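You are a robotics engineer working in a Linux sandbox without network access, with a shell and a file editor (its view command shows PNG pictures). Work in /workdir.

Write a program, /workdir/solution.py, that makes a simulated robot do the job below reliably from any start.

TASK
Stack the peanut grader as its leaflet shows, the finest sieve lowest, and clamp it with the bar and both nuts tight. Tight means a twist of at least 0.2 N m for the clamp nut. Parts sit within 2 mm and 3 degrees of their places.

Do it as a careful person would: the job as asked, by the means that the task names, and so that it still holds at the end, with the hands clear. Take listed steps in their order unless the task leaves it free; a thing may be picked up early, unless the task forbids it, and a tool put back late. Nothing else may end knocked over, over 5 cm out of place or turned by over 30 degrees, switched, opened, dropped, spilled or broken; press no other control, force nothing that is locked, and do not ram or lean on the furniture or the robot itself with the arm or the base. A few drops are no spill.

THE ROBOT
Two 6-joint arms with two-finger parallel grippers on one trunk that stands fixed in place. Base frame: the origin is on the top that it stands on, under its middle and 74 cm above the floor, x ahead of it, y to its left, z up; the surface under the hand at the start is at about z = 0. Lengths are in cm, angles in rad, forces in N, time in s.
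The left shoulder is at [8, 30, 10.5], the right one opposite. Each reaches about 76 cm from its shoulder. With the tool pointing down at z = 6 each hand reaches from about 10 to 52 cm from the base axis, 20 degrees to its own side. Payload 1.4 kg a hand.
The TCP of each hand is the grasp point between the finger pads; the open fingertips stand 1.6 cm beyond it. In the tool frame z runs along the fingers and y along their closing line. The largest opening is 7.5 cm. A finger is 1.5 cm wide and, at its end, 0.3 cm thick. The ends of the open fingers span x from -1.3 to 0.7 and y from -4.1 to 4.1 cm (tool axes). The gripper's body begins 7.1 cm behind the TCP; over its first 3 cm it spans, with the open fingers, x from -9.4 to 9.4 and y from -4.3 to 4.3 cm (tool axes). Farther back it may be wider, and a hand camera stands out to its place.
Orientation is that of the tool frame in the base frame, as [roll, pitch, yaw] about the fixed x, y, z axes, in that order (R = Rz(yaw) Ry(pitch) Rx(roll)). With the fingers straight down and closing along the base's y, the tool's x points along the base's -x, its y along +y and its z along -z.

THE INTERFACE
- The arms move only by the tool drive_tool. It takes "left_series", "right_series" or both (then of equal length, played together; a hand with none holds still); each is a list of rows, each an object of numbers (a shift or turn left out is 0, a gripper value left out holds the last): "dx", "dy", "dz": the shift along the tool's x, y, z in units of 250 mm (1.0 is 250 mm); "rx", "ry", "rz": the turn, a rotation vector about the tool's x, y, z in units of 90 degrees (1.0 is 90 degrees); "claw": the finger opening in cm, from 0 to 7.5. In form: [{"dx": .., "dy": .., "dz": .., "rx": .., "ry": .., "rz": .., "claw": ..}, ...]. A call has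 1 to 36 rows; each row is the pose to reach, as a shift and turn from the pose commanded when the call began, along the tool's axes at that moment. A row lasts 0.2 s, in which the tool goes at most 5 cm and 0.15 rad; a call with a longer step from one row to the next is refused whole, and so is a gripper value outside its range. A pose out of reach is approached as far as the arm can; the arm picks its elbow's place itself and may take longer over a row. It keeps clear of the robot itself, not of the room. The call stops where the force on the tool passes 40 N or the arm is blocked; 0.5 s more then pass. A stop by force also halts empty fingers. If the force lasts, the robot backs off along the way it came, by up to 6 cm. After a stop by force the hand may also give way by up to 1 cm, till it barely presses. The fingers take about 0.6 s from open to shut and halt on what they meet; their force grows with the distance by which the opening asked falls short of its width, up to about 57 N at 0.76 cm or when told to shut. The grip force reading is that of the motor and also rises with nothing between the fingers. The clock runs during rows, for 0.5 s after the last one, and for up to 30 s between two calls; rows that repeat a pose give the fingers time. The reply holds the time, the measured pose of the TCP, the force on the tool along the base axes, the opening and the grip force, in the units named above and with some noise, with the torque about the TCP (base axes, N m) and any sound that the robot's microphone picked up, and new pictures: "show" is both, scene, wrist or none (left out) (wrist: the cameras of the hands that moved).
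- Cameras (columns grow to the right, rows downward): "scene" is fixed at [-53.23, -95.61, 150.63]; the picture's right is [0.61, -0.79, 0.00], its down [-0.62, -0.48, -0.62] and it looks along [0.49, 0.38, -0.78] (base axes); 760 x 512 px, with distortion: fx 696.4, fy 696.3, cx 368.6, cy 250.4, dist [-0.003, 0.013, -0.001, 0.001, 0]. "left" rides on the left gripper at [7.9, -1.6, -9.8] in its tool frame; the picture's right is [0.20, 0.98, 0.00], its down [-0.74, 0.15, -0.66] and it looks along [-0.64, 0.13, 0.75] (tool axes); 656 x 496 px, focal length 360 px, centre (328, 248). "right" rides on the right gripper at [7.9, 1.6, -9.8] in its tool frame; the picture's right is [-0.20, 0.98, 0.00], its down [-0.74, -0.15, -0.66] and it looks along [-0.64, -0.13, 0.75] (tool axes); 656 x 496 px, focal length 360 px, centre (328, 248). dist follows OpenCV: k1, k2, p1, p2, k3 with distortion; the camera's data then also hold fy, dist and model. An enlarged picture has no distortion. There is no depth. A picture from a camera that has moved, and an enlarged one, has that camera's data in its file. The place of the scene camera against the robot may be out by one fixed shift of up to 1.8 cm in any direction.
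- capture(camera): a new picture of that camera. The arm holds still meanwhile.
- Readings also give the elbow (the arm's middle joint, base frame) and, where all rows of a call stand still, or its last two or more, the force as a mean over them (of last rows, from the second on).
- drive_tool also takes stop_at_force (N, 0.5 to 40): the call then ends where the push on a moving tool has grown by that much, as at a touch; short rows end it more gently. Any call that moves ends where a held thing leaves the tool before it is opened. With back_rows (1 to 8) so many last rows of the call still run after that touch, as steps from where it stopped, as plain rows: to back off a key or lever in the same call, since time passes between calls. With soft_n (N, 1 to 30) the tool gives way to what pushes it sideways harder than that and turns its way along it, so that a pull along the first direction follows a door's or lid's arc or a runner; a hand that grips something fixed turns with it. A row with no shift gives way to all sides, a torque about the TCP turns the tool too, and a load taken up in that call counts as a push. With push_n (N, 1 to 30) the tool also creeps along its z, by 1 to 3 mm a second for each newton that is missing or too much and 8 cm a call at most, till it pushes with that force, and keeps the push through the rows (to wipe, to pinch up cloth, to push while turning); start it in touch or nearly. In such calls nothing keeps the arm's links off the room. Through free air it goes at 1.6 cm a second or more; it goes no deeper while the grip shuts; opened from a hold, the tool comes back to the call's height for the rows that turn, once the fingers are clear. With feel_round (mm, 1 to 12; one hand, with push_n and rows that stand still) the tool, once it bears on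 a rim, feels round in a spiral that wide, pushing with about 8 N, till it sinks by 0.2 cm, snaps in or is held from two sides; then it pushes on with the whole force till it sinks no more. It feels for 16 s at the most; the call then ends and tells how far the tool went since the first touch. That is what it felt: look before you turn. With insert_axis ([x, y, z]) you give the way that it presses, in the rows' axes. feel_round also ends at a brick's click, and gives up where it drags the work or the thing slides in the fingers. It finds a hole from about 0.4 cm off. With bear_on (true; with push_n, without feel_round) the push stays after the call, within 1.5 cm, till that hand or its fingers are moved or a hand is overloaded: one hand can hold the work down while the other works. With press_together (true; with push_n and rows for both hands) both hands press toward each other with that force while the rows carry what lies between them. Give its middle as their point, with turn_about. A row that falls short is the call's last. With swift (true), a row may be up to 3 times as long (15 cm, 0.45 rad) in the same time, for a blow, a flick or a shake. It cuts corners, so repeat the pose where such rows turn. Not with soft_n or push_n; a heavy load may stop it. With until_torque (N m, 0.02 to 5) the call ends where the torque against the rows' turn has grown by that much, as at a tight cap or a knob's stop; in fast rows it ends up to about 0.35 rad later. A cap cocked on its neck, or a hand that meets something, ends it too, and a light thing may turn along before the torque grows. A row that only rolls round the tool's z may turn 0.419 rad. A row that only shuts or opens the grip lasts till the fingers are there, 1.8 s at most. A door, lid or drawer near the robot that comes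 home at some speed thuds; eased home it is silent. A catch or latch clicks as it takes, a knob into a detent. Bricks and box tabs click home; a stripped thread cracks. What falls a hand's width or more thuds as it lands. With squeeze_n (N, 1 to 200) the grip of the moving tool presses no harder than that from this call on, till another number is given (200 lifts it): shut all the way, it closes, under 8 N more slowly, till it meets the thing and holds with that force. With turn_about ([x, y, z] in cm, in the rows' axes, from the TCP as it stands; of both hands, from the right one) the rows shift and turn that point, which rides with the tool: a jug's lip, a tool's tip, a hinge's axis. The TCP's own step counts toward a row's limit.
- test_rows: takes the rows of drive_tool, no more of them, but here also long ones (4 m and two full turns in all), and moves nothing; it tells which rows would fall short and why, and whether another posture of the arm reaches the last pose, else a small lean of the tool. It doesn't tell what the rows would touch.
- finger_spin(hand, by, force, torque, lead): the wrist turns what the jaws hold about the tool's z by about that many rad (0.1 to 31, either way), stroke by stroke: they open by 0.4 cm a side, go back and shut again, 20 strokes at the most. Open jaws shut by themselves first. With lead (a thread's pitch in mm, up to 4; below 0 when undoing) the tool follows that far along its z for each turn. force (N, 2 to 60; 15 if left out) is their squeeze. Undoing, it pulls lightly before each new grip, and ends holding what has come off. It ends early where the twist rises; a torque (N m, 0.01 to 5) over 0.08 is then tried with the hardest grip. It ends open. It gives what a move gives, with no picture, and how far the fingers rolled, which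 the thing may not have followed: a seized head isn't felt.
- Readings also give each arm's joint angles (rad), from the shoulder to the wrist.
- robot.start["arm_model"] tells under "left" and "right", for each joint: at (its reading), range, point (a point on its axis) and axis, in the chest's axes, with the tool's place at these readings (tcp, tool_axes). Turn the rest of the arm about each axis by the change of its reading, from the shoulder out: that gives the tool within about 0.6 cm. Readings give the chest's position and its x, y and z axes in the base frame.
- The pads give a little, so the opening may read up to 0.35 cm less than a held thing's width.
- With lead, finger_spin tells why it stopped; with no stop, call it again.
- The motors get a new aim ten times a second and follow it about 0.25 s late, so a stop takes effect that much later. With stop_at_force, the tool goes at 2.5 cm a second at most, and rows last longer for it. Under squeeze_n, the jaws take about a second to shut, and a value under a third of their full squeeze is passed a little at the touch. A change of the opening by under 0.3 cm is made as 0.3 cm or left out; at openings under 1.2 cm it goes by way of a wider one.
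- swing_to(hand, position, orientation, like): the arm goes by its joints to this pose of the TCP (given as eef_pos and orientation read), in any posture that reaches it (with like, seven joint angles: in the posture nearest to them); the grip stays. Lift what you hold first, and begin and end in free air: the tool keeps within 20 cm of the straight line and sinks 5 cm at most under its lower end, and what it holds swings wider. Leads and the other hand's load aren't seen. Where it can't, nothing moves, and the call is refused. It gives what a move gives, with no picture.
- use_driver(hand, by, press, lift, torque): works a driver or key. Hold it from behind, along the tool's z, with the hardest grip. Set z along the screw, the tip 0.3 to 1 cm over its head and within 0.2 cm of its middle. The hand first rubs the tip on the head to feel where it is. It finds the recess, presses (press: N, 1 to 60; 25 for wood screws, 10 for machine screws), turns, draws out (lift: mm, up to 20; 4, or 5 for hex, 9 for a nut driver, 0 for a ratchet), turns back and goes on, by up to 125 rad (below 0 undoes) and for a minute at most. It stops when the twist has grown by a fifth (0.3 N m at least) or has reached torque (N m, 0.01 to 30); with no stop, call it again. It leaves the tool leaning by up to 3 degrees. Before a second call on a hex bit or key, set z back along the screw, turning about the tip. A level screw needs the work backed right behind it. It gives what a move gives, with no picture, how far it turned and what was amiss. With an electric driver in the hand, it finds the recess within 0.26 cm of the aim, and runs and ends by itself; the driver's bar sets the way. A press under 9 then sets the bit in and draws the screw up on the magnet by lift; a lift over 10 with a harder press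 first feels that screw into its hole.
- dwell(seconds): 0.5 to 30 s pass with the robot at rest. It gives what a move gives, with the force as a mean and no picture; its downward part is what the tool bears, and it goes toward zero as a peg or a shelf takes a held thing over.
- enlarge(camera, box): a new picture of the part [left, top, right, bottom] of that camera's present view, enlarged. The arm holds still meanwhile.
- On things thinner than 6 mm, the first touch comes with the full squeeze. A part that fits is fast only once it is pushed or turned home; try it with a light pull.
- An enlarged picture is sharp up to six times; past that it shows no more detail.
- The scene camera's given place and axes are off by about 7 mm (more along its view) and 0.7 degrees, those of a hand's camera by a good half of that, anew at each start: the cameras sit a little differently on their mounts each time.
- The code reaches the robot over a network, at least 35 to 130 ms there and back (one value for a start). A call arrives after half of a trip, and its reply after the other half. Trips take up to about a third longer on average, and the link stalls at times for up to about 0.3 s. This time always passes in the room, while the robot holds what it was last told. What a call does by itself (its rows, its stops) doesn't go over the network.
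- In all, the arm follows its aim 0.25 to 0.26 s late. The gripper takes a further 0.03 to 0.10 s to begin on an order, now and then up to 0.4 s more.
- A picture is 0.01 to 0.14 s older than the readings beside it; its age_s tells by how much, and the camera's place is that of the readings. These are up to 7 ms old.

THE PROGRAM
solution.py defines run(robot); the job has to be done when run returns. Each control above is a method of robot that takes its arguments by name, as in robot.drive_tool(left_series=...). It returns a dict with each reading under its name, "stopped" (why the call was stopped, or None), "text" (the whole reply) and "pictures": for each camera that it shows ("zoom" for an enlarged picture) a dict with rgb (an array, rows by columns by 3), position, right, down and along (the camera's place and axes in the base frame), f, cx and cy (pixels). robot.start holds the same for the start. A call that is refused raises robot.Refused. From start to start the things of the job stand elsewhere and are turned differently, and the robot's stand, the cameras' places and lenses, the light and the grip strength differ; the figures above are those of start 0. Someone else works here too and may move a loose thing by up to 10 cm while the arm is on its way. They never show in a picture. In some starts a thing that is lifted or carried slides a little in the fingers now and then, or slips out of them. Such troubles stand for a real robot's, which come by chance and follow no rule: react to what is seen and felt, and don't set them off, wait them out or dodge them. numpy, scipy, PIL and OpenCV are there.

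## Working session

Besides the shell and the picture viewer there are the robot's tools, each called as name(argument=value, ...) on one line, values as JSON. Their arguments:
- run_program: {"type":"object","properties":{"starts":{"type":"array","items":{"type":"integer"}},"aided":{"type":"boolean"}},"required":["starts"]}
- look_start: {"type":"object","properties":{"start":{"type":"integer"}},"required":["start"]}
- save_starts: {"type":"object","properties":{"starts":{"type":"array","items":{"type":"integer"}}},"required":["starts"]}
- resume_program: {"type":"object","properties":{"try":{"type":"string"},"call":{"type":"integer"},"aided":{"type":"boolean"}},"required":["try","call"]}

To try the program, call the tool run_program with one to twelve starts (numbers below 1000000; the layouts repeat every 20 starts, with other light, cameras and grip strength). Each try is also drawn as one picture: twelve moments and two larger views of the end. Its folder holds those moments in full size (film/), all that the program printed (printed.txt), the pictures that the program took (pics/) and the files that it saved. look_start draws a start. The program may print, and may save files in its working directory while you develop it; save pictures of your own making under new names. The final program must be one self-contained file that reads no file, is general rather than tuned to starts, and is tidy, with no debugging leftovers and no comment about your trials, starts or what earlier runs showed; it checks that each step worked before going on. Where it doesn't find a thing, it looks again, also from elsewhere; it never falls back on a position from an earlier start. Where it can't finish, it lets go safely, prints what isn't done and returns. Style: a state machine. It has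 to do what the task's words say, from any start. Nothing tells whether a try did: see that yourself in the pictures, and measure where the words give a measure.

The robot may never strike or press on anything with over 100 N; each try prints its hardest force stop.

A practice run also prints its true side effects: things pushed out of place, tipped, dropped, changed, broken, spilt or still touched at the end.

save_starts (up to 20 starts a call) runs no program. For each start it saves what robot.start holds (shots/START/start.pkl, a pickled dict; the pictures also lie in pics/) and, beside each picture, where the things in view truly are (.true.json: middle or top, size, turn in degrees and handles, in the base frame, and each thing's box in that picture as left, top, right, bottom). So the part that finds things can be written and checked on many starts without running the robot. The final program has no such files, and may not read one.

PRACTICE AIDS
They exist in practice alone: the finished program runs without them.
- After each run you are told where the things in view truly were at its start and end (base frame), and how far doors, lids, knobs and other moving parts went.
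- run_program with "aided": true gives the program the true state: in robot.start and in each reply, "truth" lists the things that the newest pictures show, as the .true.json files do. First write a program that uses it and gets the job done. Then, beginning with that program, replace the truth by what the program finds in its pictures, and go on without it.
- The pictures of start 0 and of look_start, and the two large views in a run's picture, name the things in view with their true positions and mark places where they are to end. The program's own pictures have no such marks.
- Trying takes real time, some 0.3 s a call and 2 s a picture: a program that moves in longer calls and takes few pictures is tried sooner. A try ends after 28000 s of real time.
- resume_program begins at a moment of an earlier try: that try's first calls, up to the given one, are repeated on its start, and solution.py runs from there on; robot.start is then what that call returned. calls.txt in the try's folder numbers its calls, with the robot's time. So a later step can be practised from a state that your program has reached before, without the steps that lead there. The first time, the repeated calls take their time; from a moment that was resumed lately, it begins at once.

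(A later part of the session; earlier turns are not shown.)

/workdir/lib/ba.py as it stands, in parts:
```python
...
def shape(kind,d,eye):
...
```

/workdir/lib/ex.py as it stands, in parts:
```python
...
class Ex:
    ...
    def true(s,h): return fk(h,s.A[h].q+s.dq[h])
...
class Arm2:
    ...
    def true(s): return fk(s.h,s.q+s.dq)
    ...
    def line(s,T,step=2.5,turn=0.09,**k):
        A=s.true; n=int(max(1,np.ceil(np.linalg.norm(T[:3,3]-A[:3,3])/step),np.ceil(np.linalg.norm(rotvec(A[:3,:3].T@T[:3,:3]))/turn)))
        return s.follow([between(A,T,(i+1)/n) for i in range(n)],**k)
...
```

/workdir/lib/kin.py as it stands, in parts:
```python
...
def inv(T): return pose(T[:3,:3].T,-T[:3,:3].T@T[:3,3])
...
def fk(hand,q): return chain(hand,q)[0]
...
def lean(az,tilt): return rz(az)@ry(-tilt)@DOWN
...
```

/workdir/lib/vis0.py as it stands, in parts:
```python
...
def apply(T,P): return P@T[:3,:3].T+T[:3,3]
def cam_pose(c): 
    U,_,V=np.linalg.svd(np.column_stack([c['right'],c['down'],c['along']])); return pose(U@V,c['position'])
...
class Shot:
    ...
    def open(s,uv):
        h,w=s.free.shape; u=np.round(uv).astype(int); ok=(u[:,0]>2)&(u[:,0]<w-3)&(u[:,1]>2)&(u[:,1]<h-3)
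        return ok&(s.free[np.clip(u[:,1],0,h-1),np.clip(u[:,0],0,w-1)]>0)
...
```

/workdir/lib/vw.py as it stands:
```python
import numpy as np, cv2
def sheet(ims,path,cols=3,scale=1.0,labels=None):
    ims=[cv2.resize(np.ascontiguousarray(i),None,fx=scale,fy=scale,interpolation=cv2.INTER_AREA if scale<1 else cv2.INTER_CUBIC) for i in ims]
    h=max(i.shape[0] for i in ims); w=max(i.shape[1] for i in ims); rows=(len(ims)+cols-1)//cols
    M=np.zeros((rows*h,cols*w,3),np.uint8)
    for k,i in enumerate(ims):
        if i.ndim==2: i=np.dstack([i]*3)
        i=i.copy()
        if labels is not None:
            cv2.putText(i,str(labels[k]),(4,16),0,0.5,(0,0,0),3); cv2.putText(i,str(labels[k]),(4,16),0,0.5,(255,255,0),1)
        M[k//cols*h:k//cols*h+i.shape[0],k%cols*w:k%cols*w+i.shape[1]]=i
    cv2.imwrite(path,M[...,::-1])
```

```bash
cd /workdir; cat > lib/lay.py <<'E'
import json,pickle,numpy as np
for k in range(20):
    T=json.load(open(f'shots/{k}/pics/000_scene.true.json'))['things']
    s=pickle.load(open(f'shots/{k}/start.pkl','rb')); c=s['pictures']['scene']
    print(k,'cam',np.round(c['position']).astype(int),'f',int(c['f']),'L',np.round(s['left_eef_pos']).astype(int),'R',np.round(s['right_eef_pos']).astype(int))
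    print('   ',' '.join(f"{t['name'].replace('grader ','').replace('peanut ','').replace('clamp ','').replace(' sieve','').replace('catch ','')}({t['centre'][0]:.0f},{t['centre'][1]:.0f}"+(f",y{t['yaw']:.0f}" if any(w in t['name'] for w in('stand','bar','board','leaflet')) else '')+(f",z{t['foot_top_z'][0]}" if t['foot_top_z'][0]!=1.2 and not any(w in t['name'] for w in('board','leaflet')) else '')+(f",t{t['tilt']}" if t['tilt'] else '')+')' for t in T))
E
python lib/lay.py
```

```text
0 cam [-53 -96 151] f 696 L [40 29 12] R [ 40 -29  12]
    stand(36,-26,y-92) pan(27,-42) blue(47,2) green(42,-58) yellow(27,-8) red(30,5) lid(26,-58) bar(23,-26,y-91) nut(20,2) nut(35,-41) board(36,-26,y-91) leaflet(64,-30,y-90)
1 cam [-47 -90  85] f 696 L [40 29 12] R [ 40 -29  12]
    stand(35,-6,y179) pan(24,-22) blue(39,23) green(45,-38) yellow(19,13) red(20,27) lid(22,-37) bar(11,-4,y-93,z0.0) nut(30,16) nut(43,-18) board(32,-5,y-90) leaflet(59,-5,y-90)
2 cam [ -18 -102   96] f 696 L [40 29 11] R [ 40 -29  13]
    stand(37,-15,y-90) pan(24,-36) blue(45,10) green(47,-41) yellow(19,1,z-0.1,t15) red(26,14) lid(26,-50) bar(25,-17,y113) nut(37,23) nut(38,-32) board(37,-15,y-90) leaflet(64,-15,y-90)
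3 cam [-22 -74 127] f 696 L [40 29 12] R [ 40 -29  12]
    stand(40,-14,y-48) pan(20,-15) blue(49,15) green(47,-49) yellow(19,1) red(26,16) lid(28,-39) bar(16,-39,y-101,z0.0) nut(38,16) nut(38,-34) board(35,-18,y-88) leaflet(64,-20,y-90)
4 cam [-27  61 113] f 696 L [40 29 12] R [ 40 -29  12]
    stand(37,0,y-90) pan(21,-18) blue(51,30) green(50,-30) yellow(22,16) red(36,28) lid(27,-36) bar(20,-4,y-43,z0.0,t10) nut(22,30) nut(46,-16) board(37,0,y-90) leaflet(64,0,y-90)
5 cam [  6 -58  87] f 523 L [40 29 11] R [ 40 -29  12]
    stand(42,3,y-81) pan(23,-20) blue(41,30) green(47,-32) yellow(21,18) red(25,32) lid(30,-38) bar(22,-6,y-137) nut(46,16) nut(38,-22) board(33,-2,y-86) leaflet(64,0,y-90)
6 cam [-44 -72 149] f 696 L [40 29 12] R [ 40 -29  12]
    stand(44,0,y-96) pan(28,-17) blue(52,36,z-0.1,t9) green(45,-26) yellow(31,8) red(26,34) lid(28,-38) bar(14,5,y-110,z0.0) nut(40,14) nut(31,-28) board(37,0,y-90) leaflet(65,-1,y-90)
7 cam [-27 -45  77] f 678 L [40 29 12] R [ 40 -29  12]
    stand(42,1,y-91) pan(25,-19) blue(44,40) green(37,-18) yellow(20,18) red(21,36) lid(27,-33,z-0.6,t15) bar(24,-0,y46) nut(35,16) nut(47,-18) board(33,5,y-92) leaflet(64,7,y-91)
8 cam [-22 -77 102] f 696 L [40 29 12] R [ 40 -29  12]
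    stand(44,6,y-91) pan(16,-6,z-0.3,t11) blue(40,42) green(46,-25) yellow(28,26) red(20,42) lid(20,-21) bar(20,6,y164) nut(49,24) board(36,8,y-89) leaflet(64,10,y-90)
9 cam [-7  0 62] f 333 L [40 29 11] R [ 40 -29  12]
    stand(43,-3,y5) pan(28,-17) blue(45,30) green(50,-30) yellow(32,21) red(31,37) lid(29,-30) bar(13,-10,y-87,z0.0) nut(55,31,z-0.5,t65) nut(40,-24) board(37,0,y-90) leaflet(64,0,y-90)
10 cam [-22 -60 125] f 696 L [40 29 12] R [ 40 -29  12]
    stand(44,1,y-84) pan(24,-17) blue(50,30) green(49,-35) yellow(20,17) red(31,39,z-0.4,t13) lid(26,-37) bar(26,1,y-36) nut(36,16) nut(48,-13) board(35,0,y-91) leaflet(64,0,y-90)
11 cam [-17 -70 115] f 696 L [40 29 11] R [ 40 -29  12]
    stand(35,-1,y-88) pan(22,-9) blue(48,32) green(47,-35) yellow(26,16) red(20,34) lid(30,-28) bar(16,8,y-109,z0.0,t11) nut(49,14) nut(37,-14) board(35,-1,y-88) leaflet(64,0,y-90)
12 cam [ -66 -126   86] f 696 L [40 29 12] R [ 40 -29  12]
    stand(42,7,y-177) pan(29,-20) blue(48,31) green(47,-34) yellow(23,17) red(25,30) lid(29,-41,z-0.4,t10) bar(16,-0,y-99,z0.0) nut(34,18) nut(44,-23) board(36,-1,y-90) leaflet(64,-10,y-90)
13 cam [  1 -47  92] f 524 L [40 29 12] R [ 40 -29  12]
    stand(38,2,y-5) pan(20,-16) blue(42,17) green(43,-33) yellow(26,18) red(42,36) lid(27,-38,z-0.5,t13) bar(24,1,y-89) nut(54,31,z-0.1,t90) nut(35,-17) board(36,1,y-89) leaflet(65,3,y-90)
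14 cam [-14 -65 119] f 696 L [40 29 12] R [ 40 -29  12]
    stand(38,-2,y88) pan(25,-20) blue(51,38,z-0.4,t12) green(50,-29) yellow(24,20) red(33,39,z-0.3,t14) lid(31,-36) bar(12,-0,y-62,z0.0) nut(50,16) nut(49,-6) board(37,0,y-90) leaflet(64,0,y-90)
15 cam [-33 -65 113] f 696 L [40 29 12] R [ 40 -29  12]
    stand(40,-12,y-51) pan(21,-18) blue(44,36) green(50,-34) yellow(24,16) red(38,12) lid(24,-31) bar(23,-1,y-90) nut(48,14) nut(41,-29) board(36,-1,y-90) leaflet(64,2,y-90)
16 cam [ -9 -50  82] f 597 L [40 29 12] R [ 40 -29  12]
    stand(36,-1,y-89) pan(22,-19) blue(51,34,z-0.1,t10) green(40,-24) yellow(20,16) red(26,28) lid(24,-32) bar(20,-1,y141) nut(39,12) nut(47,-11) board(36,-1,y-89) leaflet(65,-2,y-91)
17 cam [-11 -50  81] f 573 L [40 29 12] R [ 40 -29  12]
    stand(38,0,y-159) pan(27,-16) blue(49,35) green(42,-31) yellow(24,23) red(35,38) lid(25,-35) bar(16,-12,y85,z0.0) nut(45,13) nut(47,-15) board(35,2,y-88) leaflet(65,0,y-89)
18 cam [-27  40  67] f 679 L [40 29 12] R [ 39 -22  12]
    stand(36,-20,y-90) pan(20,-39) blue(50,18,z-0.4,t11) green(42,-47) yellow(28,-3) red(30,12) lid(24,-54) bar(20,-16,y146) nut(20,9) nut(36,-34) board(36,-20,y-90) leaflet(65,-19,y-90)
19 cam [ -4  34 137] f 696 L [40 29 12] R [ 40 -29  12]
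    stand(37,-0,y-90) pan(22,-21) blue(45,34) green(50,-31) yellow(28,17) red(24,32) lid(27,-36) bar(21,1,y115) nut(42,20) nut(50,-3) board(37,-0,y-90) leaflet(64,0,y-90)
```

```bash
cd /workdir; python - <<'E'
import sys; sys.path.insert(0,'lib')
from vw import *; import pickle
ims=[pickle.load(open(f'shots/{k}/start.pkl','rb'))['pictures']['scene']['rgb'] for k in range(20)]
print([i.shape for i in ims])
sheet(ims[:10],'view/a.png',4,0.65,list(range(10)));sheet(ims[10:],'view/b.png',4,0.65,list(range(10,20)))
E
```

```text
[(512, 760, 3), (512, 760, 3), (512, 760, 3), (512, 760, 3), (512, 760, 3), (512, 760, 3), (512, 760, 3), (512, 760, 3), (512, 760, 3), (512, 760, 3), (512, 760, 3), (512, 760, 3), (512, 760, 3), (512, 760, 3), (512, 760, 3), (512, 760, 3), (512, 760, 3), (512, 760, 3), (512, 760, 3), (512, 760, 3)]
```

View /workdir/view/a.png

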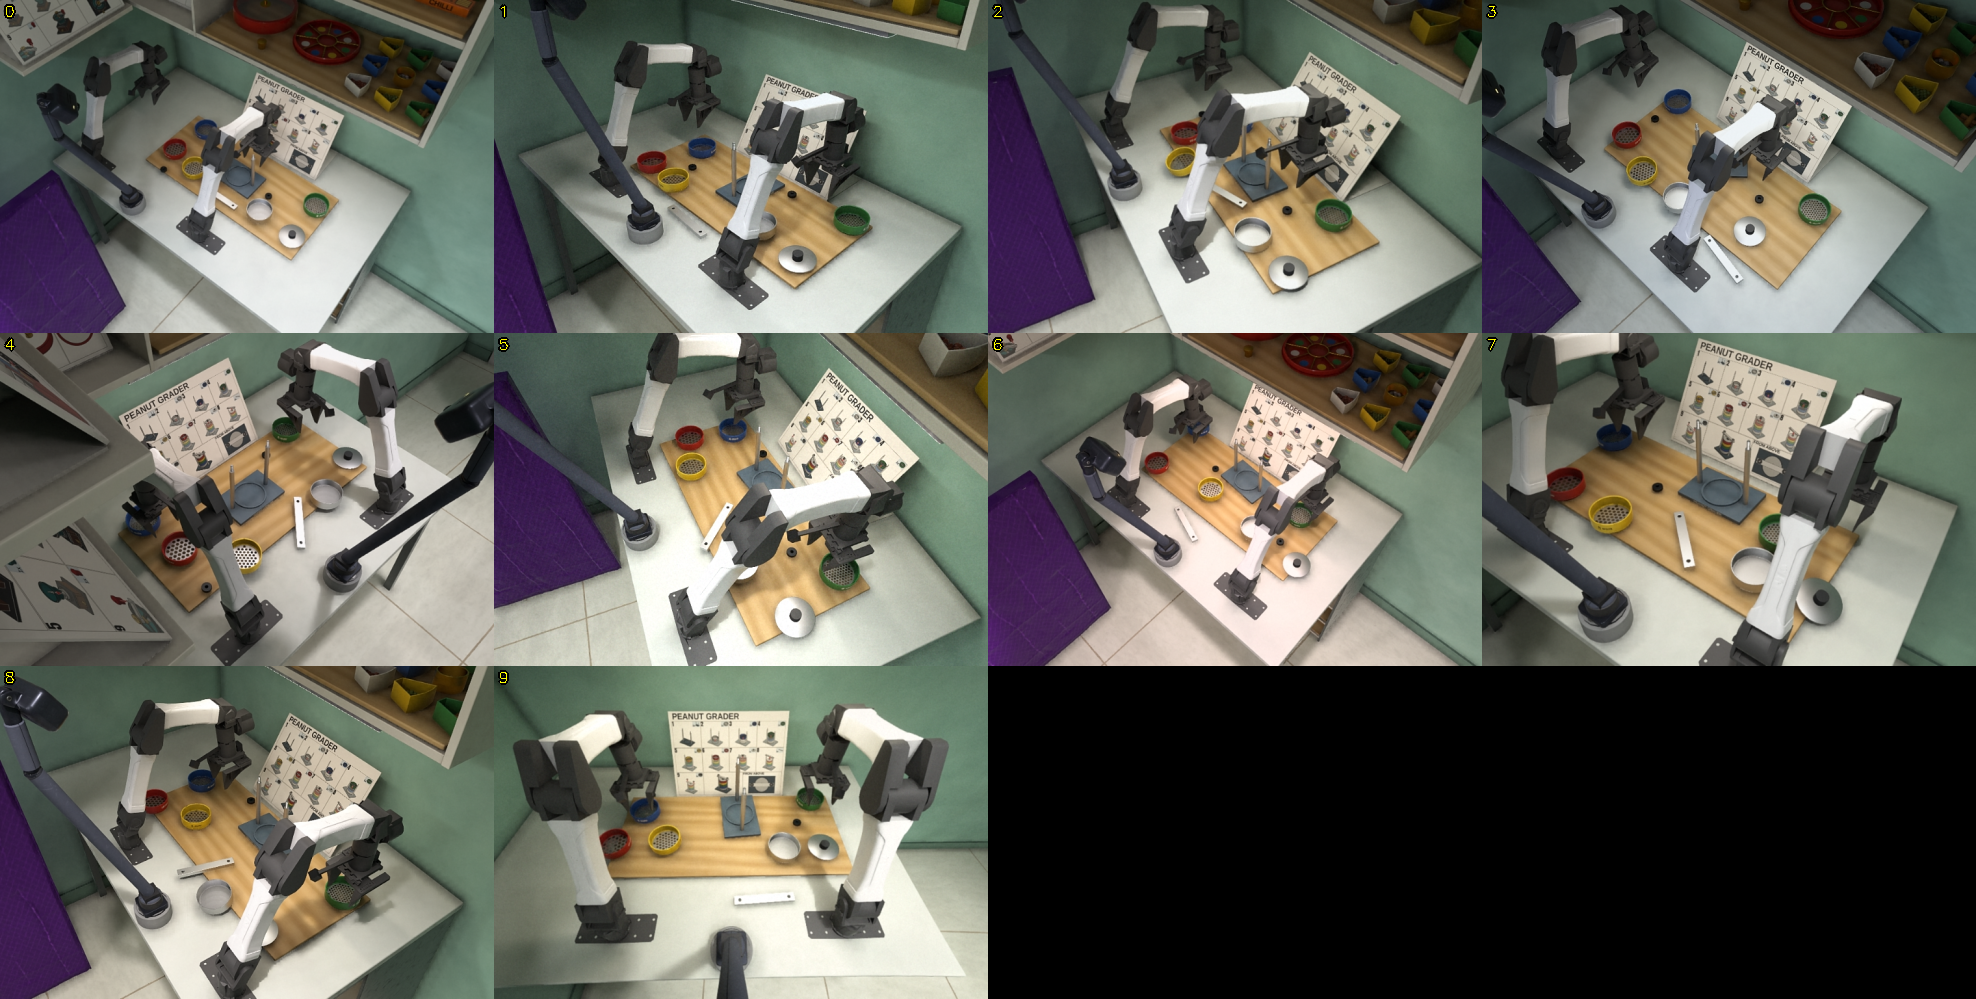

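View /workdir/view/b.png

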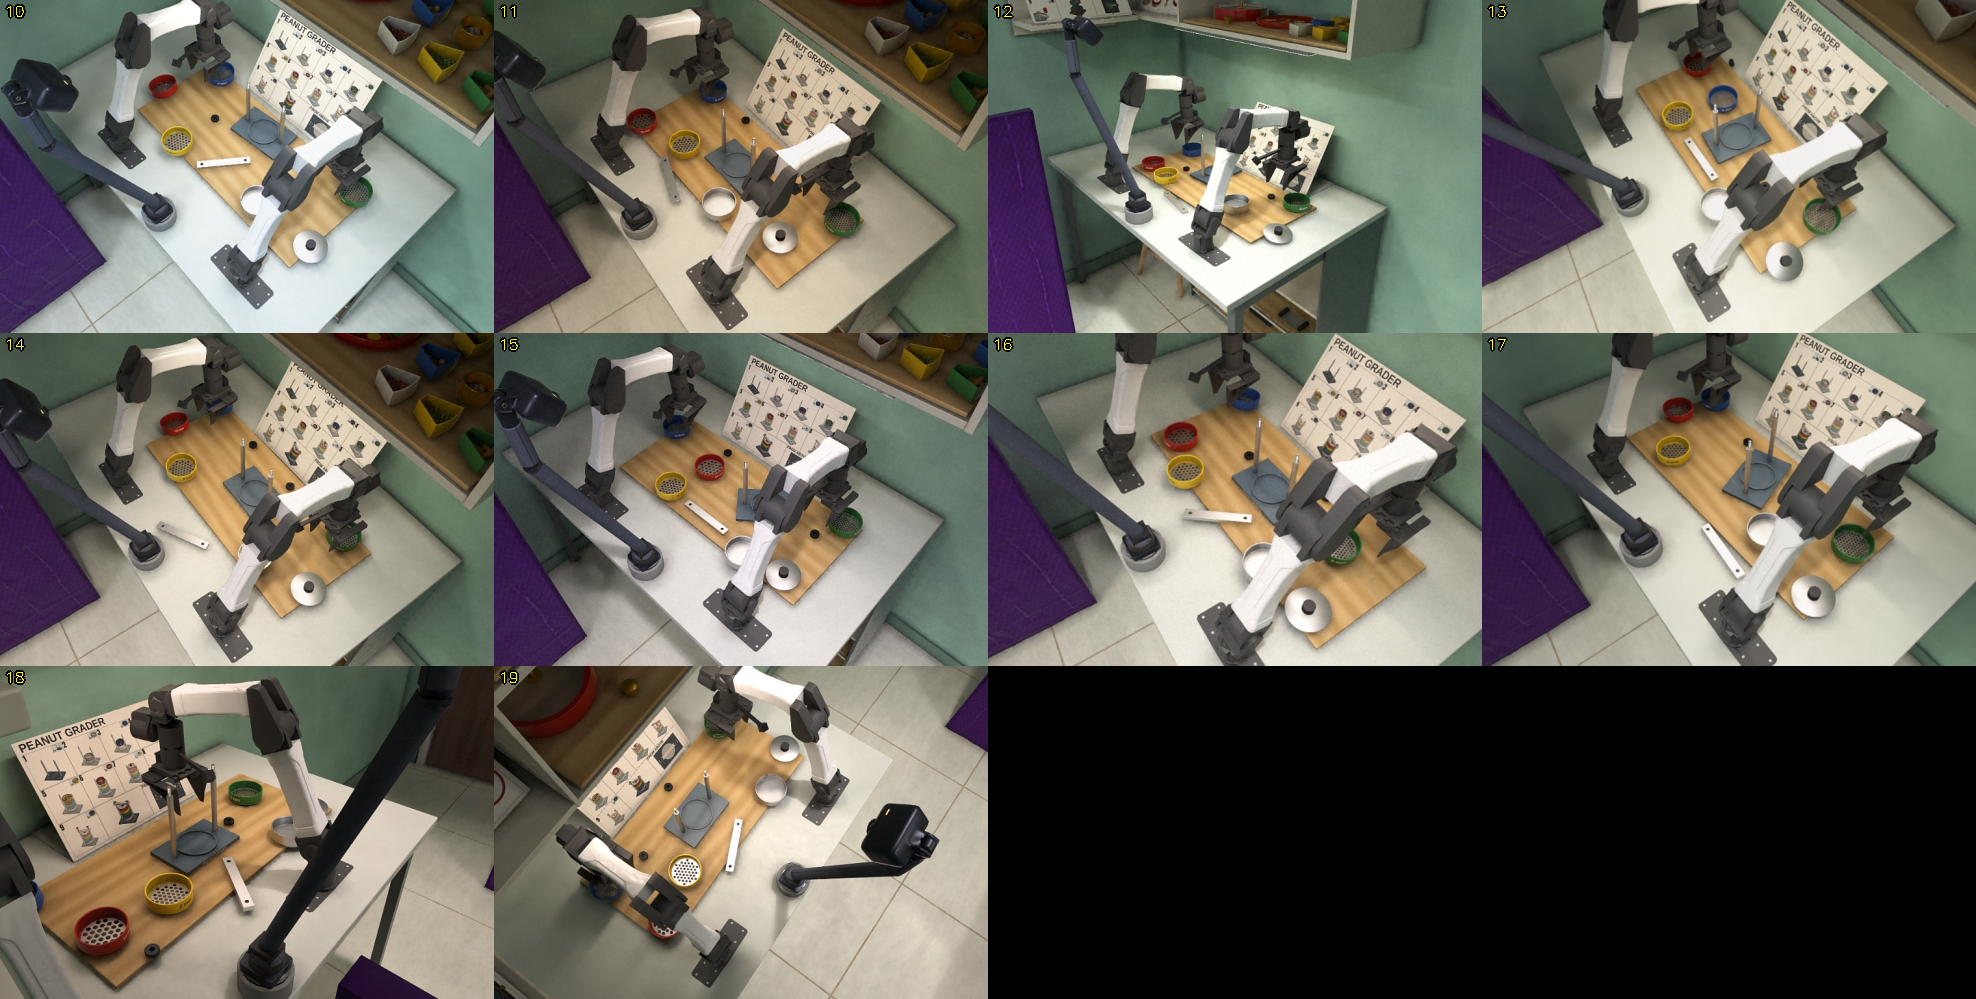

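```bash
cd /workdir; python - <<'E'
import sys; sys.path.insert(0,'lib')
from vis0 import *; from vw import *; import pickle,json
ims=[]
for k in (0,2,8,12,3,18):
    c=pickle.load(open(f'shots/{k}/start.pkl','rb'))['pictures']['scene']; T=cam_pose(c)
    xs=np.arange(100,-25,-0.3); ys=np.arange(85,-95,-0.3); Y,X=np.meshgrid(ys,xs)
    P=apply(inv(T),np.stack([X,Y,0*X],-1).reshape(-1,3)); uv=(c['f']*P[:,:2]/P[:,2:]+[c['cx'],c['cy']]).reshape(*X.shape,2).astype(np.float32)
    im=cv2.remap(c['rgb'],uv,None,cv2.INTER_LINEAR)
    for y in (60,50,0,-50,-70): cv2.line(im,(int((85-y)/.3),0),(int((85-y)/.3),999),(255,0,0),1)
    for x in (0,50,80): cv2.line(im,(0,int((100-x)/.3)),(999,int((100-x)/.3)),(255,0,0),1)
    ims.append(im)
sheet(ims,'view/a.png',3,0.9,[0,2,8,12,3,18])
E
```

```text
(no output)
```

View /workdir/view/a.png

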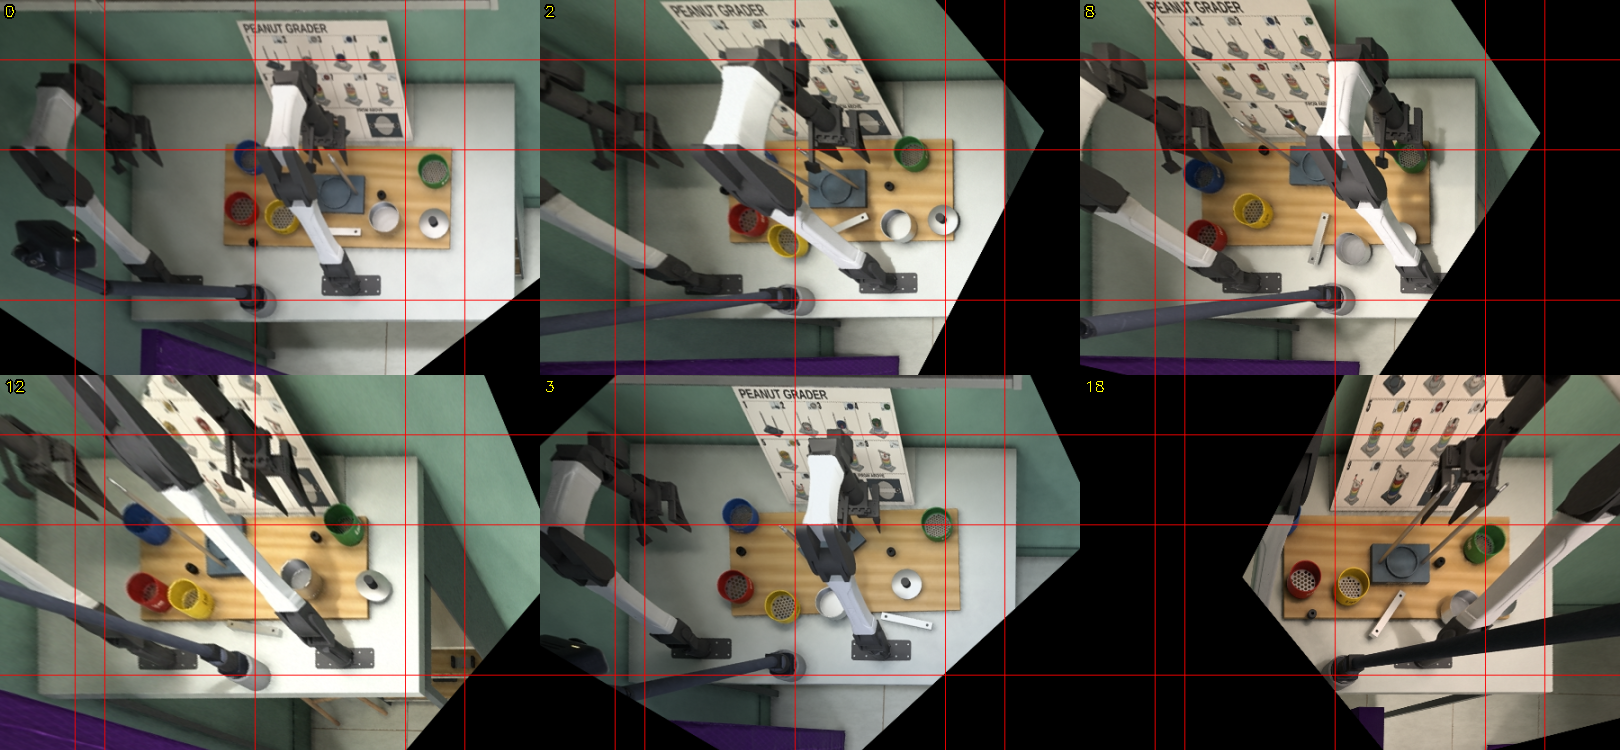

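```bash
mkdir -p /workdir/src; cd /workdir/src; cat > 00_head.py <<'E'
"""Stack the peanut grader and clamp it with its bar and two nuts.

The hand cameras calibrate the arms against the stand. Each part is then found, gripped, measured in
the hand, set down under visual control and checked. Lengths are in cm and angles in rad.
"""
from dataclasses import dataclass, field

import cv2
import numpy as np
from scipy.spatial.transform import Rotation

RANDOM = np.random.default_rng(1)
DEG = np.pi / 180


class Trouble(Exception):
    """A step did not work out; the state machine decides what to do about it."""
E
cat > 10_geometry.py <<'E'
# ---------------------------------------------------------------------------------------------------
# Geometry. All functions take single poses or stacks of them.

DOWN = np.diag([-1.0, 1.0, -1.0])
UP = np.array([0.0, 0.0, 1.0])


def turn(axis, angle):
    """The rotation about the x, y or z axis (0, 1, 2)."""
    i, j = (axis + 1) % 3, (axis + 2) % 3
    rot = np.zeros(np.shape(angle) + (3, 3))
    rot[..., axis, axis] = 1
    rot[..., i, i] = rot[..., j, j] = np.cos(angle)
    rot[..., j, i], rot[..., i, j] = np.sin(angle), -np.sin(angle)
    return rot


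def pose(rot, place):
    out = np.zeros(np.broadcast_shapes(np.shape(rot)[:-2], np.shape(place)[:-1]) + (4, 4))
    out[..., :3, :3], out[..., :3, 3], out[..., 3, 3] = rot, place, 1
    return out


def vector(*parts):
    return np.stack(np.broadcast_arrays(*parts), -1).astype(float)


def flat(x, y, z, yaw=0.0):
    return pose(turn(2, yaw), vector(x, y, z))


def inverse(frame):
    back = np.swapaxes(frame[..., :3, :3], -1, -2)
    return pose(back, -(back @ frame[..., :3, 3:])[..., 0])


def apply(frame, points):
    """Points given in a frame, in the axes that the frame itself is given in."""
    moved = np.atleast_2d(points) @ np.swapaxes(frame[..., :3, :3], -1, -2) + frame[..., None, :3, 3]
    return moved[..., 0, :] if np.ndim(points) == 1 else moved


def shifted(frame, by):
    return pose(frame[..., :3, :3], frame[..., :3, 3] + by)


def nudged(frame, step):
    """The frame shifted by step[:3] and turned about its origin by step[3:], in base axes."""
    rot = Rotation.from_rotvec(np.array(step[..., 3:])).as_matrix()
    return pose(rot @ frame[..., :3, :3], frame[..., :3, 3] + step[..., :3])


def offset(start, end):
    """The step that nudges start onto end."""
    rot = end[..., :3, :3] @ np.swapaxes(start[..., :3, :3], -1, -2)
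    return np.concatenate([end[..., :3, 3] - start[..., :3, 3], Rotation.from_matrix(rot).as_rotvec()], -1)


def straight(start, end, shift=2.5, twist=0.09):
    """Poses along the straight way to end, no more than shift and twist apart."""
    step = offset(start, end)
    count = int(np.ceil(max(1, norm(step[:3]) / shift, norm(step[3:]) / twist)))
    return nudged(start, np.arange(1, count + 1)[:, None] / count * step)


def norm(vectors):
    return np.linalg.norm(vectors, axis=-1)


def wrap(angle, period=2 * np.pi):
    return (angle + period / 2) % period - period / 2


def bearing(vectors):
    return np.arctan2(vectors[..., 1], vectors[..., 0])


def slant(frame):
    """The angle between a frame's z axis and the vertical."""
    return np.arccos(np.clip(frame[..., 2, 2], -1, 1))


def upright(axis):
    """The least rotation that takes the vertical onto the axis."""
    about = np.cross(UP, axis) + [1e-9, 0, 0]
    angle = np.arctan2(norm(about), axis[..., 2])
    return Rotation.from_rotvec(about * (angle / norm(about))[..., None]).as_matrix()


def leaning(heading, lean, roll=0.0):
    """The tool's orientation with the fingers leaning from straight down toward a heading."""
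    return turn(2, heading) @ turn(0, roll) @ turn(1, -np.asarray(lean)) @ DOWN


def from_params(params):
    """The tool pose for x, y, z, heading, lean and roll."""
    return pose(leaning(params[..., 3], params[..., 4], params[..., 5]), params[..., :3])


def to_params(tool):
    heading, roll, pitch = Rotation.from_matrix(tool[:3, :3] @ DOWN).as_euler("ZXY")
    return np.r_[tool[:3, 3], heading, -pitch, roll]


def grid(*axes):
    """Every combination of the axes' values, as one flat array for each axis."""
    return [values.ravel() for values in np.meshgrid(*axes, indexing="ij")]


# ---------------------------------------------------------------------------------------------------
# The arm and its gripper

SIDE = {"left": 1.0, "right": -1.0}
UPPER_ARM, FOREARM, FOREARM_BEND, WRIST, HAND, HAND_OFFSET = 26.4, 25.224, 0.2402, 7.4, 16.62, 4.41
JOINT_LOW = np.array([-2.583, -1.536, 0.45, -1.536, 0.035, -2.059])
JOINT_HIGH = np.array([3.019, 2.059, 3.054, 1.536, 3.107, 2.059])
FULL_OPENING = 7.5


def arm_base(hand):
    return np.array([6.0, 30 * SIDE[hand], 10.5])


def skeleton(hand, joints):
    """The tool's pose, and the places of shoulder, elbow and the two wrist joints."""
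    q1, q2, q3, q4, q5, q6 = np.moveaxis(joints, -1, 0)
    side = SIDE[hand]
    swing = turn(2, -side * q1)
    shoulder = arm_base(hand) + 2 * swing[..., 0]
    elbow = shoulder + UPPER_ARM * (swing @ turn(1, q2))[..., 2]
    pitch = elbow + FOREARM * (swing @ turn(1, q2 + q3 - FOREARM_BEND))[..., 2]
    rot = swing @ turn(1, q2 + q3 + q4 - np.pi)
    wrist = pitch - WRIST * rot[..., 2]
    rot = rot @ turn(0, side * (q5 - np.pi / 2)) @ turn(2, side * q6) @ DOWN
    tool = pose(rot, wrist + HAND * rot[..., 2] + HAND_OFFSET * rot[..., 0])
    return tool, np.stack([shoulder, elbow, pitch, wrist], -2)


def forward(hand, joints):
    return skeleton(hand, joints)[0]


def joints_for(hand, tool):
    """The joint angles for a tool pose; beyond reach, the elbow's angle lies outside its range."""
    rot, side = tool[..., :3, :3], SIDE[hand]
    wrist = tool[..., :3, 3] - HAND * rot[..., 2] - HAND_OFFSET * rot[..., 0] - arm_base(hand)
    swing = bearing(wrist)
    rest = turn(2, -swing) @ rot @ DOWN
    yaw = np.arcsin(np.clip(-rest[..., 1, 2], -1, 1))
    pitch = np.arctan2(rest[..., 0, 2], rest[..., 2, 2])
    roll = np.arctan2(rest[..., 1, 0], rest[..., 1, 1])
    out, up = norm(wrist[..., :2]) - 2 + WRIST * np.sin(pitch), wrist[..., 2] + WRIST * np.cos(pitch)
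    cosine = (out ** 2 + up ** 2 - UPPER_ARM ** 2 - FOREARM ** 2) / (2 * UPPER_ARM * FOREARM)
    bend = np.arccos(np.clip(cosine, -1, 1))
    q2 = np.arctan2(out, up) - np.arctan2(FOREARM * np.sin(bend), UPPER_ARM + FOREARM * np.cos(bend))
    q3 = bend + FOREARM_BEND - np.maximum(cosine - 1, 0)
    return vector(-side * swing, q2, q3, pitch + np.pi - q2 - q3, np.pi / 2 + side * yaw, side * roll)


def joint_margin(joints):
    return np.minimum(joints - JOINT_LOW, JOINT_HIGH - joints).min(-1)


def chain(start, end, count, radius):
    """Balls (x, y, z, radius) along a line."""
    return np.column_stack([np.linspace(start, end, count), np.full(count, radius)])


def finger_balls(opening):
    levels = ((1.45, -0.3, 0.15, 2), (0.75, -1.0, 0.27, 3), (0.0, -1.7, 0.38, 3), (-1.0, -2.6, 0.56, 4),
              (-2.0, -3.5, 0.75, 4), (-3.5, -5.2, 1.3, 4))
    return np.vstack([chain([0.6 - r, side * (opening / 2 + r), z], [far, side * (opening / 2 + r), z], count, r)
                      for side in (1, -1) for z, far, r, count in levels])


def body_balls(hand, opening):
    half = max(4.3, opening / 2 + 2.7) - 0.7
    balls = [chain([-0.1, y, z], [-8.7, y, z], 7, 0.8) for y in (half, -half) for z in (-5.2, -6.9)]
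    balls += [chain([x, -half / 2, -5.5], [x, half / 2, -5.5], 3, 1.1) for x in (-0.4, -3.1, -5.8, -8.4)]
    camera = [9.2, -1.6 * SIDE[hand], -10.8]
    return np.vstack(balls + [chain([-4.4, 0, -9], [-4.4, 0, -15], 4, 3.1), chain([-4.4, 0, -17], [-4.4, 0, -20], 2, 3.8),
                              chain([-1.5, 0, -11.3], camera, 9, 0.9), chain(camera, camera, 1, 1.8)])


def link_balls(places):
    """Balls round the arm's links, for places as skeleton gives them."""
    shares = np.array([[1, 0, 0, 0], [0.8, 0.2, 0, 0], [0.6, 0.4, 0, 0], [0.4, 0.6, 0, 0], [0.2, 0.8, 0, 0],
                       [0, 1, 0, 0], [0, 0.8, 0.2, 0], [0, 0.6, 0.4, 0], [0, 0.4, 0.6, 0], [0, 0.2, 0.8, 0],
                       [0, 0, 1, 0], [0, 0, 0.5, 0.5]])
    return shares @ places, np.array([6, 4.5, 4.2, 4.2, 5, 6, 6.5, 6.5, 6, 5.5, 5, 4.5])
E
cat > 20_shapes.py <<'E'
# ---------------------------------------------------------------------------------------------------
# The things. Each has its origin in the middle of its underside; stand and bar lie along their x.

BOARD_TOP = 1.2
POST_X, POST_TOP, SHOULDER, PLATE_TOP = 7.0, 20.3, 18.0, 1.4
RING_HEIGHT, SKIRT, WALL_MIDDLE = 3.4, 0.6, 4.85
LID_HEIGHT, BAR_HEIGHT, NUT_HEIGHT, NUT_RADIUS = 2.8, 1.2, 1.4, 1.4
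STACK = ("pan", "blue", "green", "yellow", "red", "lid")
SIEVES = STACK[1:-1]
NUTS = ("first nut", "second nut")


@dataclass
class Box:
    half_x: float
    half_y: float
    low: float
    high: float

    def distance(self, x, y, z):
        return outside(np.abs(x) - self.half_x, np.abs(y) - self.half_y, np.maximum(self.low - z, z - self.high))

    def blocks(self, points, rays, near, far):
        for axis, half in enumerate((self.half_x, self.half_y)):
            near, far = clip_rays(points[:, axis], rays[:, axis], -half, half, near, far)
        return near < far


@dataclass
class Tube:
    inner: float
    outer: float
    low: float
    high: float
    x: float = 0.0

    def distance(self, x, y, z):
        radius = np.hypot(x - self.x, y)
        across = np.maximum(radius - self.outer, self.inner - radius) if self.inner else radius - self.outer
        return outside(across, np.maximum(self.low - z, z - self.high))

    def blocks(self, points, rays, near, far):
        start = points[:, :2] - [self.x, 0]
        a, b, c = (rays[:, :2] ** 2).sum(1), (start * rays[:, :2]).sum(1), (start ** 2).sum(1)
        root = np.sqrt(np.maximum(b * b - a * (c - (self.outer - GRAZE) ** 2), 0))
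        near, far = np.maximum(near, (-b - root) / a), np.minimum(far, (-b + root) / a)
        widest = np.maximum(near * (a * near + 2 * b), far * (a * far + 2 * b)) + c
        return (near < far) & (widest > (self.inner + GRAZE) ** 2 * (self.inner > 0))


GRAZE = 0.04


def outside(*gaps):
    """The signed distance from a solid, given the gaps to it along its axes."""
    return np.sqrt(sum(np.maximum(gap, 0) ** 2 for gap in gaps)) + np.minimum(np.max(gaps, axis=0), 0)


def clip_rays(start, rate, low, high, near, far):
    first, last = (low + GRAZE - start) / rate, (high - GRAZE - start) / rate
    return np.maximum(near, np.minimum(first, last)), np.minimum(far, np.maximum(first, last))


def circle(radius, z, count, x=0.0):
    """Edge points as rows of place and direction."""
    angle = (np.arange(count) + 0.5) * 2 * np.pi / count
    return vector(x + radius * np.cos(angle), radius * np.sin(angle), z, -np.sin(angle), np.cos(angle), 0)


def segment(start, end, count):
    start, way = np.array(start, float), np.subtract(end, start)
    places = start + (np.arange(count)[:, None] + 0.5) / count * way
    return np.hstack([places, np.tile(way / norm(way), (count, 1))])


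def rectangle(half_x, half_y, z, count_x, count_y):
    return np.vstack([segment([-half_x, s * half_y, z], [half_x, s * half_y, z], count_x) for s in (1, -1)]
                     + [segment([s * half_x, -half_y, z], [s * half_x, half_y, z], count_y) for s in (1, -1)])


def flanks(tube, eye, count):
    """The two lines that bound a tube as the eye sees it."""
    toward = eye[:2] - [tube.x, 0]
    angles = bearing(toward) + np.array([1, -1]) * np.arccos(min(1, tube.outer / (norm(toward) + 1e-9)))
    return np.vstack([segment([x, y, tube.low], [x, y, tube.high], count)
                      for x, y in zip(tube.x + tube.outer * np.cos(angles), tube.outer * np.sin(angles))])


@dataclass
class Shape:
    """Solids for collisions and occlusion, edges and coloured spots for vision, balls for carrying."""
    solids: list
    edges: list
    outlines: list
    spots: dict
    balls: np.ndarray = None
    height: float = 0.0
    radius: float = 0.0
    round: bool = True


def rim_balls(z, size):
    return np.column_stack([circle(5 - size, z, 28)[:, :3], np.full(28, size)])


def ring_shape(colour):
    wall = Tube(4.71, 5.0, SKIRT, RING_HEIGHT)
    faces = [circle(radius, z, 16) for radius in (4.69, 5.0) for z in (1.3, 2.7)]
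    return Shape([wall, Tube(0, 4.6, 0, SKIRT)],
                 [circle(5.0, RING_HEIGHT, 56), circle(4.71, RING_HEIGHT, 56), circle(5.0, SKIRT, 56)], [(wall, 5)],
                 {colour: np.vstack(faces), "not " + colour: circle(5.9, 0, 20)},
                 np.vstack([rim_balls(z, 0.6) for z in (0.6, 2.8)]), RING_HEIGHT, 5.0)


def lid_shape():
    knob = Tube(0, 1.35, 1.0, LID_HEIGHT)
    return Shape([Tube(0, 5.0, SKIRT, 1.0), Tube(0, 4.6, 0, SKIRT), knob],
                 [circle(5.0, 1.0, 64), circle(1.35, LID_HEIGHT, 24), circle(1.35, 1.0, 24)], [(knob, 6)],
                 {"steel": np.vstack([circle(2.8, 1.0, 12), circle(4.2, 1.0, 16)]), "not steel": circle(5.9, 0, 20),
                  "black": np.vstack([circle(0.7, LID_HEIGHT, 8), circle(1.35, 1.9, 12)])},
                 rim_balls(0.5, 0.5), LID_HEIGHT, 5.0)


def bar_shape():
    holes = [circle(0.5, BAR_HEIGHT, 12, x) for x in (POST_X, -POST_X)]
    return Shape([Box(8.6, 1.2, 0, BAR_HEIGHT)],
                 [rectangle(8.6, 1.2, BAR_HEIGHT, 24, 5), rectangle(8.6, 1.2, 0, 24, 5)] + holes, [],
                 {"steel": rectangle(5.5, 0.6, BAR_HEIGHT, 10, 1), "not steel": rectangle(9.6, 2.2, 0, 10, 2)},
                 np.vstack([chain([-8, y, 0.6], [8, y, 0.6], 17, 0.6) for y in (0.6, -0.6)]), BAR_HEIGHT, 8.7, False)


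def nut_shape():
    head = Tube(0.43, NUT_RADIUS, 0.4, NUT_HEIGHT)
    return Shape([head, Tube(0.43, 0.85, 0, 0.4)],
                 [circle(1.38, NUT_HEIGHT, 28), circle(1.38, 0.4, 28), circle(0.85, 0, 16)], [(head, 4)],
                 {"black": np.vstack([circle(0.9, NUT_HEIGHT, 10), circle(NUT_RADIUS, 0.9, 12), circle(1.1, 0.4, 10)]),
                  "not black": np.vstack([circle(2.2, 0, 12), circle(2.2, NUT_HEIGHT, 12)])},
                 np.column_stack([circle(0.7, 0.7, 6)[:, :3], np.full(6, 0.7)]), NUT_HEIGHT, NUT_RADIUS)


def stand_shape():
    posts = [Tube(0, 0.69, PLATE_TOP, SHOULDER, x) for x in (POST_X, -POST_X)]
    studs = [Tube(0, 0.39, SHOULDER, POST_TOP - 0.3, x) for x in (POST_X, -POST_X)]
    edges = [rectangle(9.46, 6.21, PLATE_TOP - GRAZE, 30, 20), rectangle(9.46, 6.21, 0, 15, 10)]
    edges += [circle(radius, z, 32) for radius in (4.74, 5.24) for z in (PLATE_TOP, PLATE_TOP + 0.5)]
    edges += [circle(radius, z, 10, x) for x in (POST_X, -POST_X)
              for radius, z in ((0.69, SHOULDER), (0.69, PLATE_TOP), (0.3, POST_TOP))]
    slate = [rectangle(8.6, 5.5, PLATE_TOP, 8, 5), circle(3.0, PLATE_TOP, 10)]
    return Shape([Box(9.46, 6.21, 0, PLATE_TOP - GRAZE), Tube(4.74, 5.24, 1.0, PLATE_TOP + 0.5)] + posts + studs,
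                 edges, [(post, 24) for post in posts] + [(stud, 4) for stud in studs],
                 {"slate": np.vstack(slate), "not slate": rectangle(10.6, 7.3, 0, 9, 6)},
                 None, POST_TOP, 11.4, False)


def board_shape():
    return Shape([Box(38, 17, 0, BOARD_TOP)], [rectangle(38, 17, BOARD_TOP, 70, 32), rectangle(38, 17, 0, 35, 16)], [],
                 {"wood": rectangle(36.5, 15.5, BOARD_TOP, 30, 14), "not wood": rectangle(39.5, 18.5, 0, 30, 14)},
                 None, BOARD_TOP, 41.7, False)


SHAPES = {"board": board_shape(), "stand": stand_shape(), "pan": ring_shape("steel"), "lid": lid_shape(),
          "bar": bar_shape(), **{name: ring_shape(name) for name in SIEVES}, **{name: nut_shape() for name in NUTS}}


def distance(solids, frame, points):
    x, y, z = np.moveaxis((points - frame[:3, 3]) @ frame[:3, :3], -1, 0)
    return np.min([solid.distance(x, y, z) for solid in solids], axis=0)


def hidden(solids, frame, points, eye):
    """Which points the solids hide from the eye."""
    back = inverse(frame)
    points = apply(back, points)
    rays = apply(back, eye) - points
    rays[np.abs(rays) < 1e-9] = 1e-9
    out = np.zeros(len(points), bool)
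    for solid in solids:
        out |= solid.blocks(points, rays, *clip_rays(points[:, 2], rays[:, 2], solid.low, solid.high, 0, 1))
    return out
E
cat > /workdir/build.sh <<'E'
#!/bin/bash
cd /workdir; python - <<'P'
import glob
open('main.py','w').write('\n\n\n'.join(open(f).read().strip('\n') for f in sorted(glob.glob('src/[0-9]*.py')))+'\n')
P
E
chmod +x /workdir/build.sh; /workdir/build.sh; cd /workdir; python - <<'E'
import sys; sys.path.insert(0,'lib')
import kin, main as m, numpy as np
rng=np.random.default_rng(0)
for h in m.SIDE:
    q=rng.uniform([-1,0,1,-1,1,-1.5],[1,1,2,1,2,1.5],(5,6)); T=m.forward(h,q)
    print(np.abs(T-np.array([kin.fk(h,x) for x in q])).max(), np.abs(m.joints_for(h,T)-q).max())
print(m.to_params(m.from_params(np.array([1,2,3,.4,.5,.1]))), np.abs(m.leaning(.3,.4)-kin.lean(.3,.4)).max())
E
```

```text
7.105427357601002e-15 6.661338147750939e-16
7.105427357601002e-15 8.881784197001252e-16
[1.  2.  3.  0.4 0.5 0.1] 0.0
```

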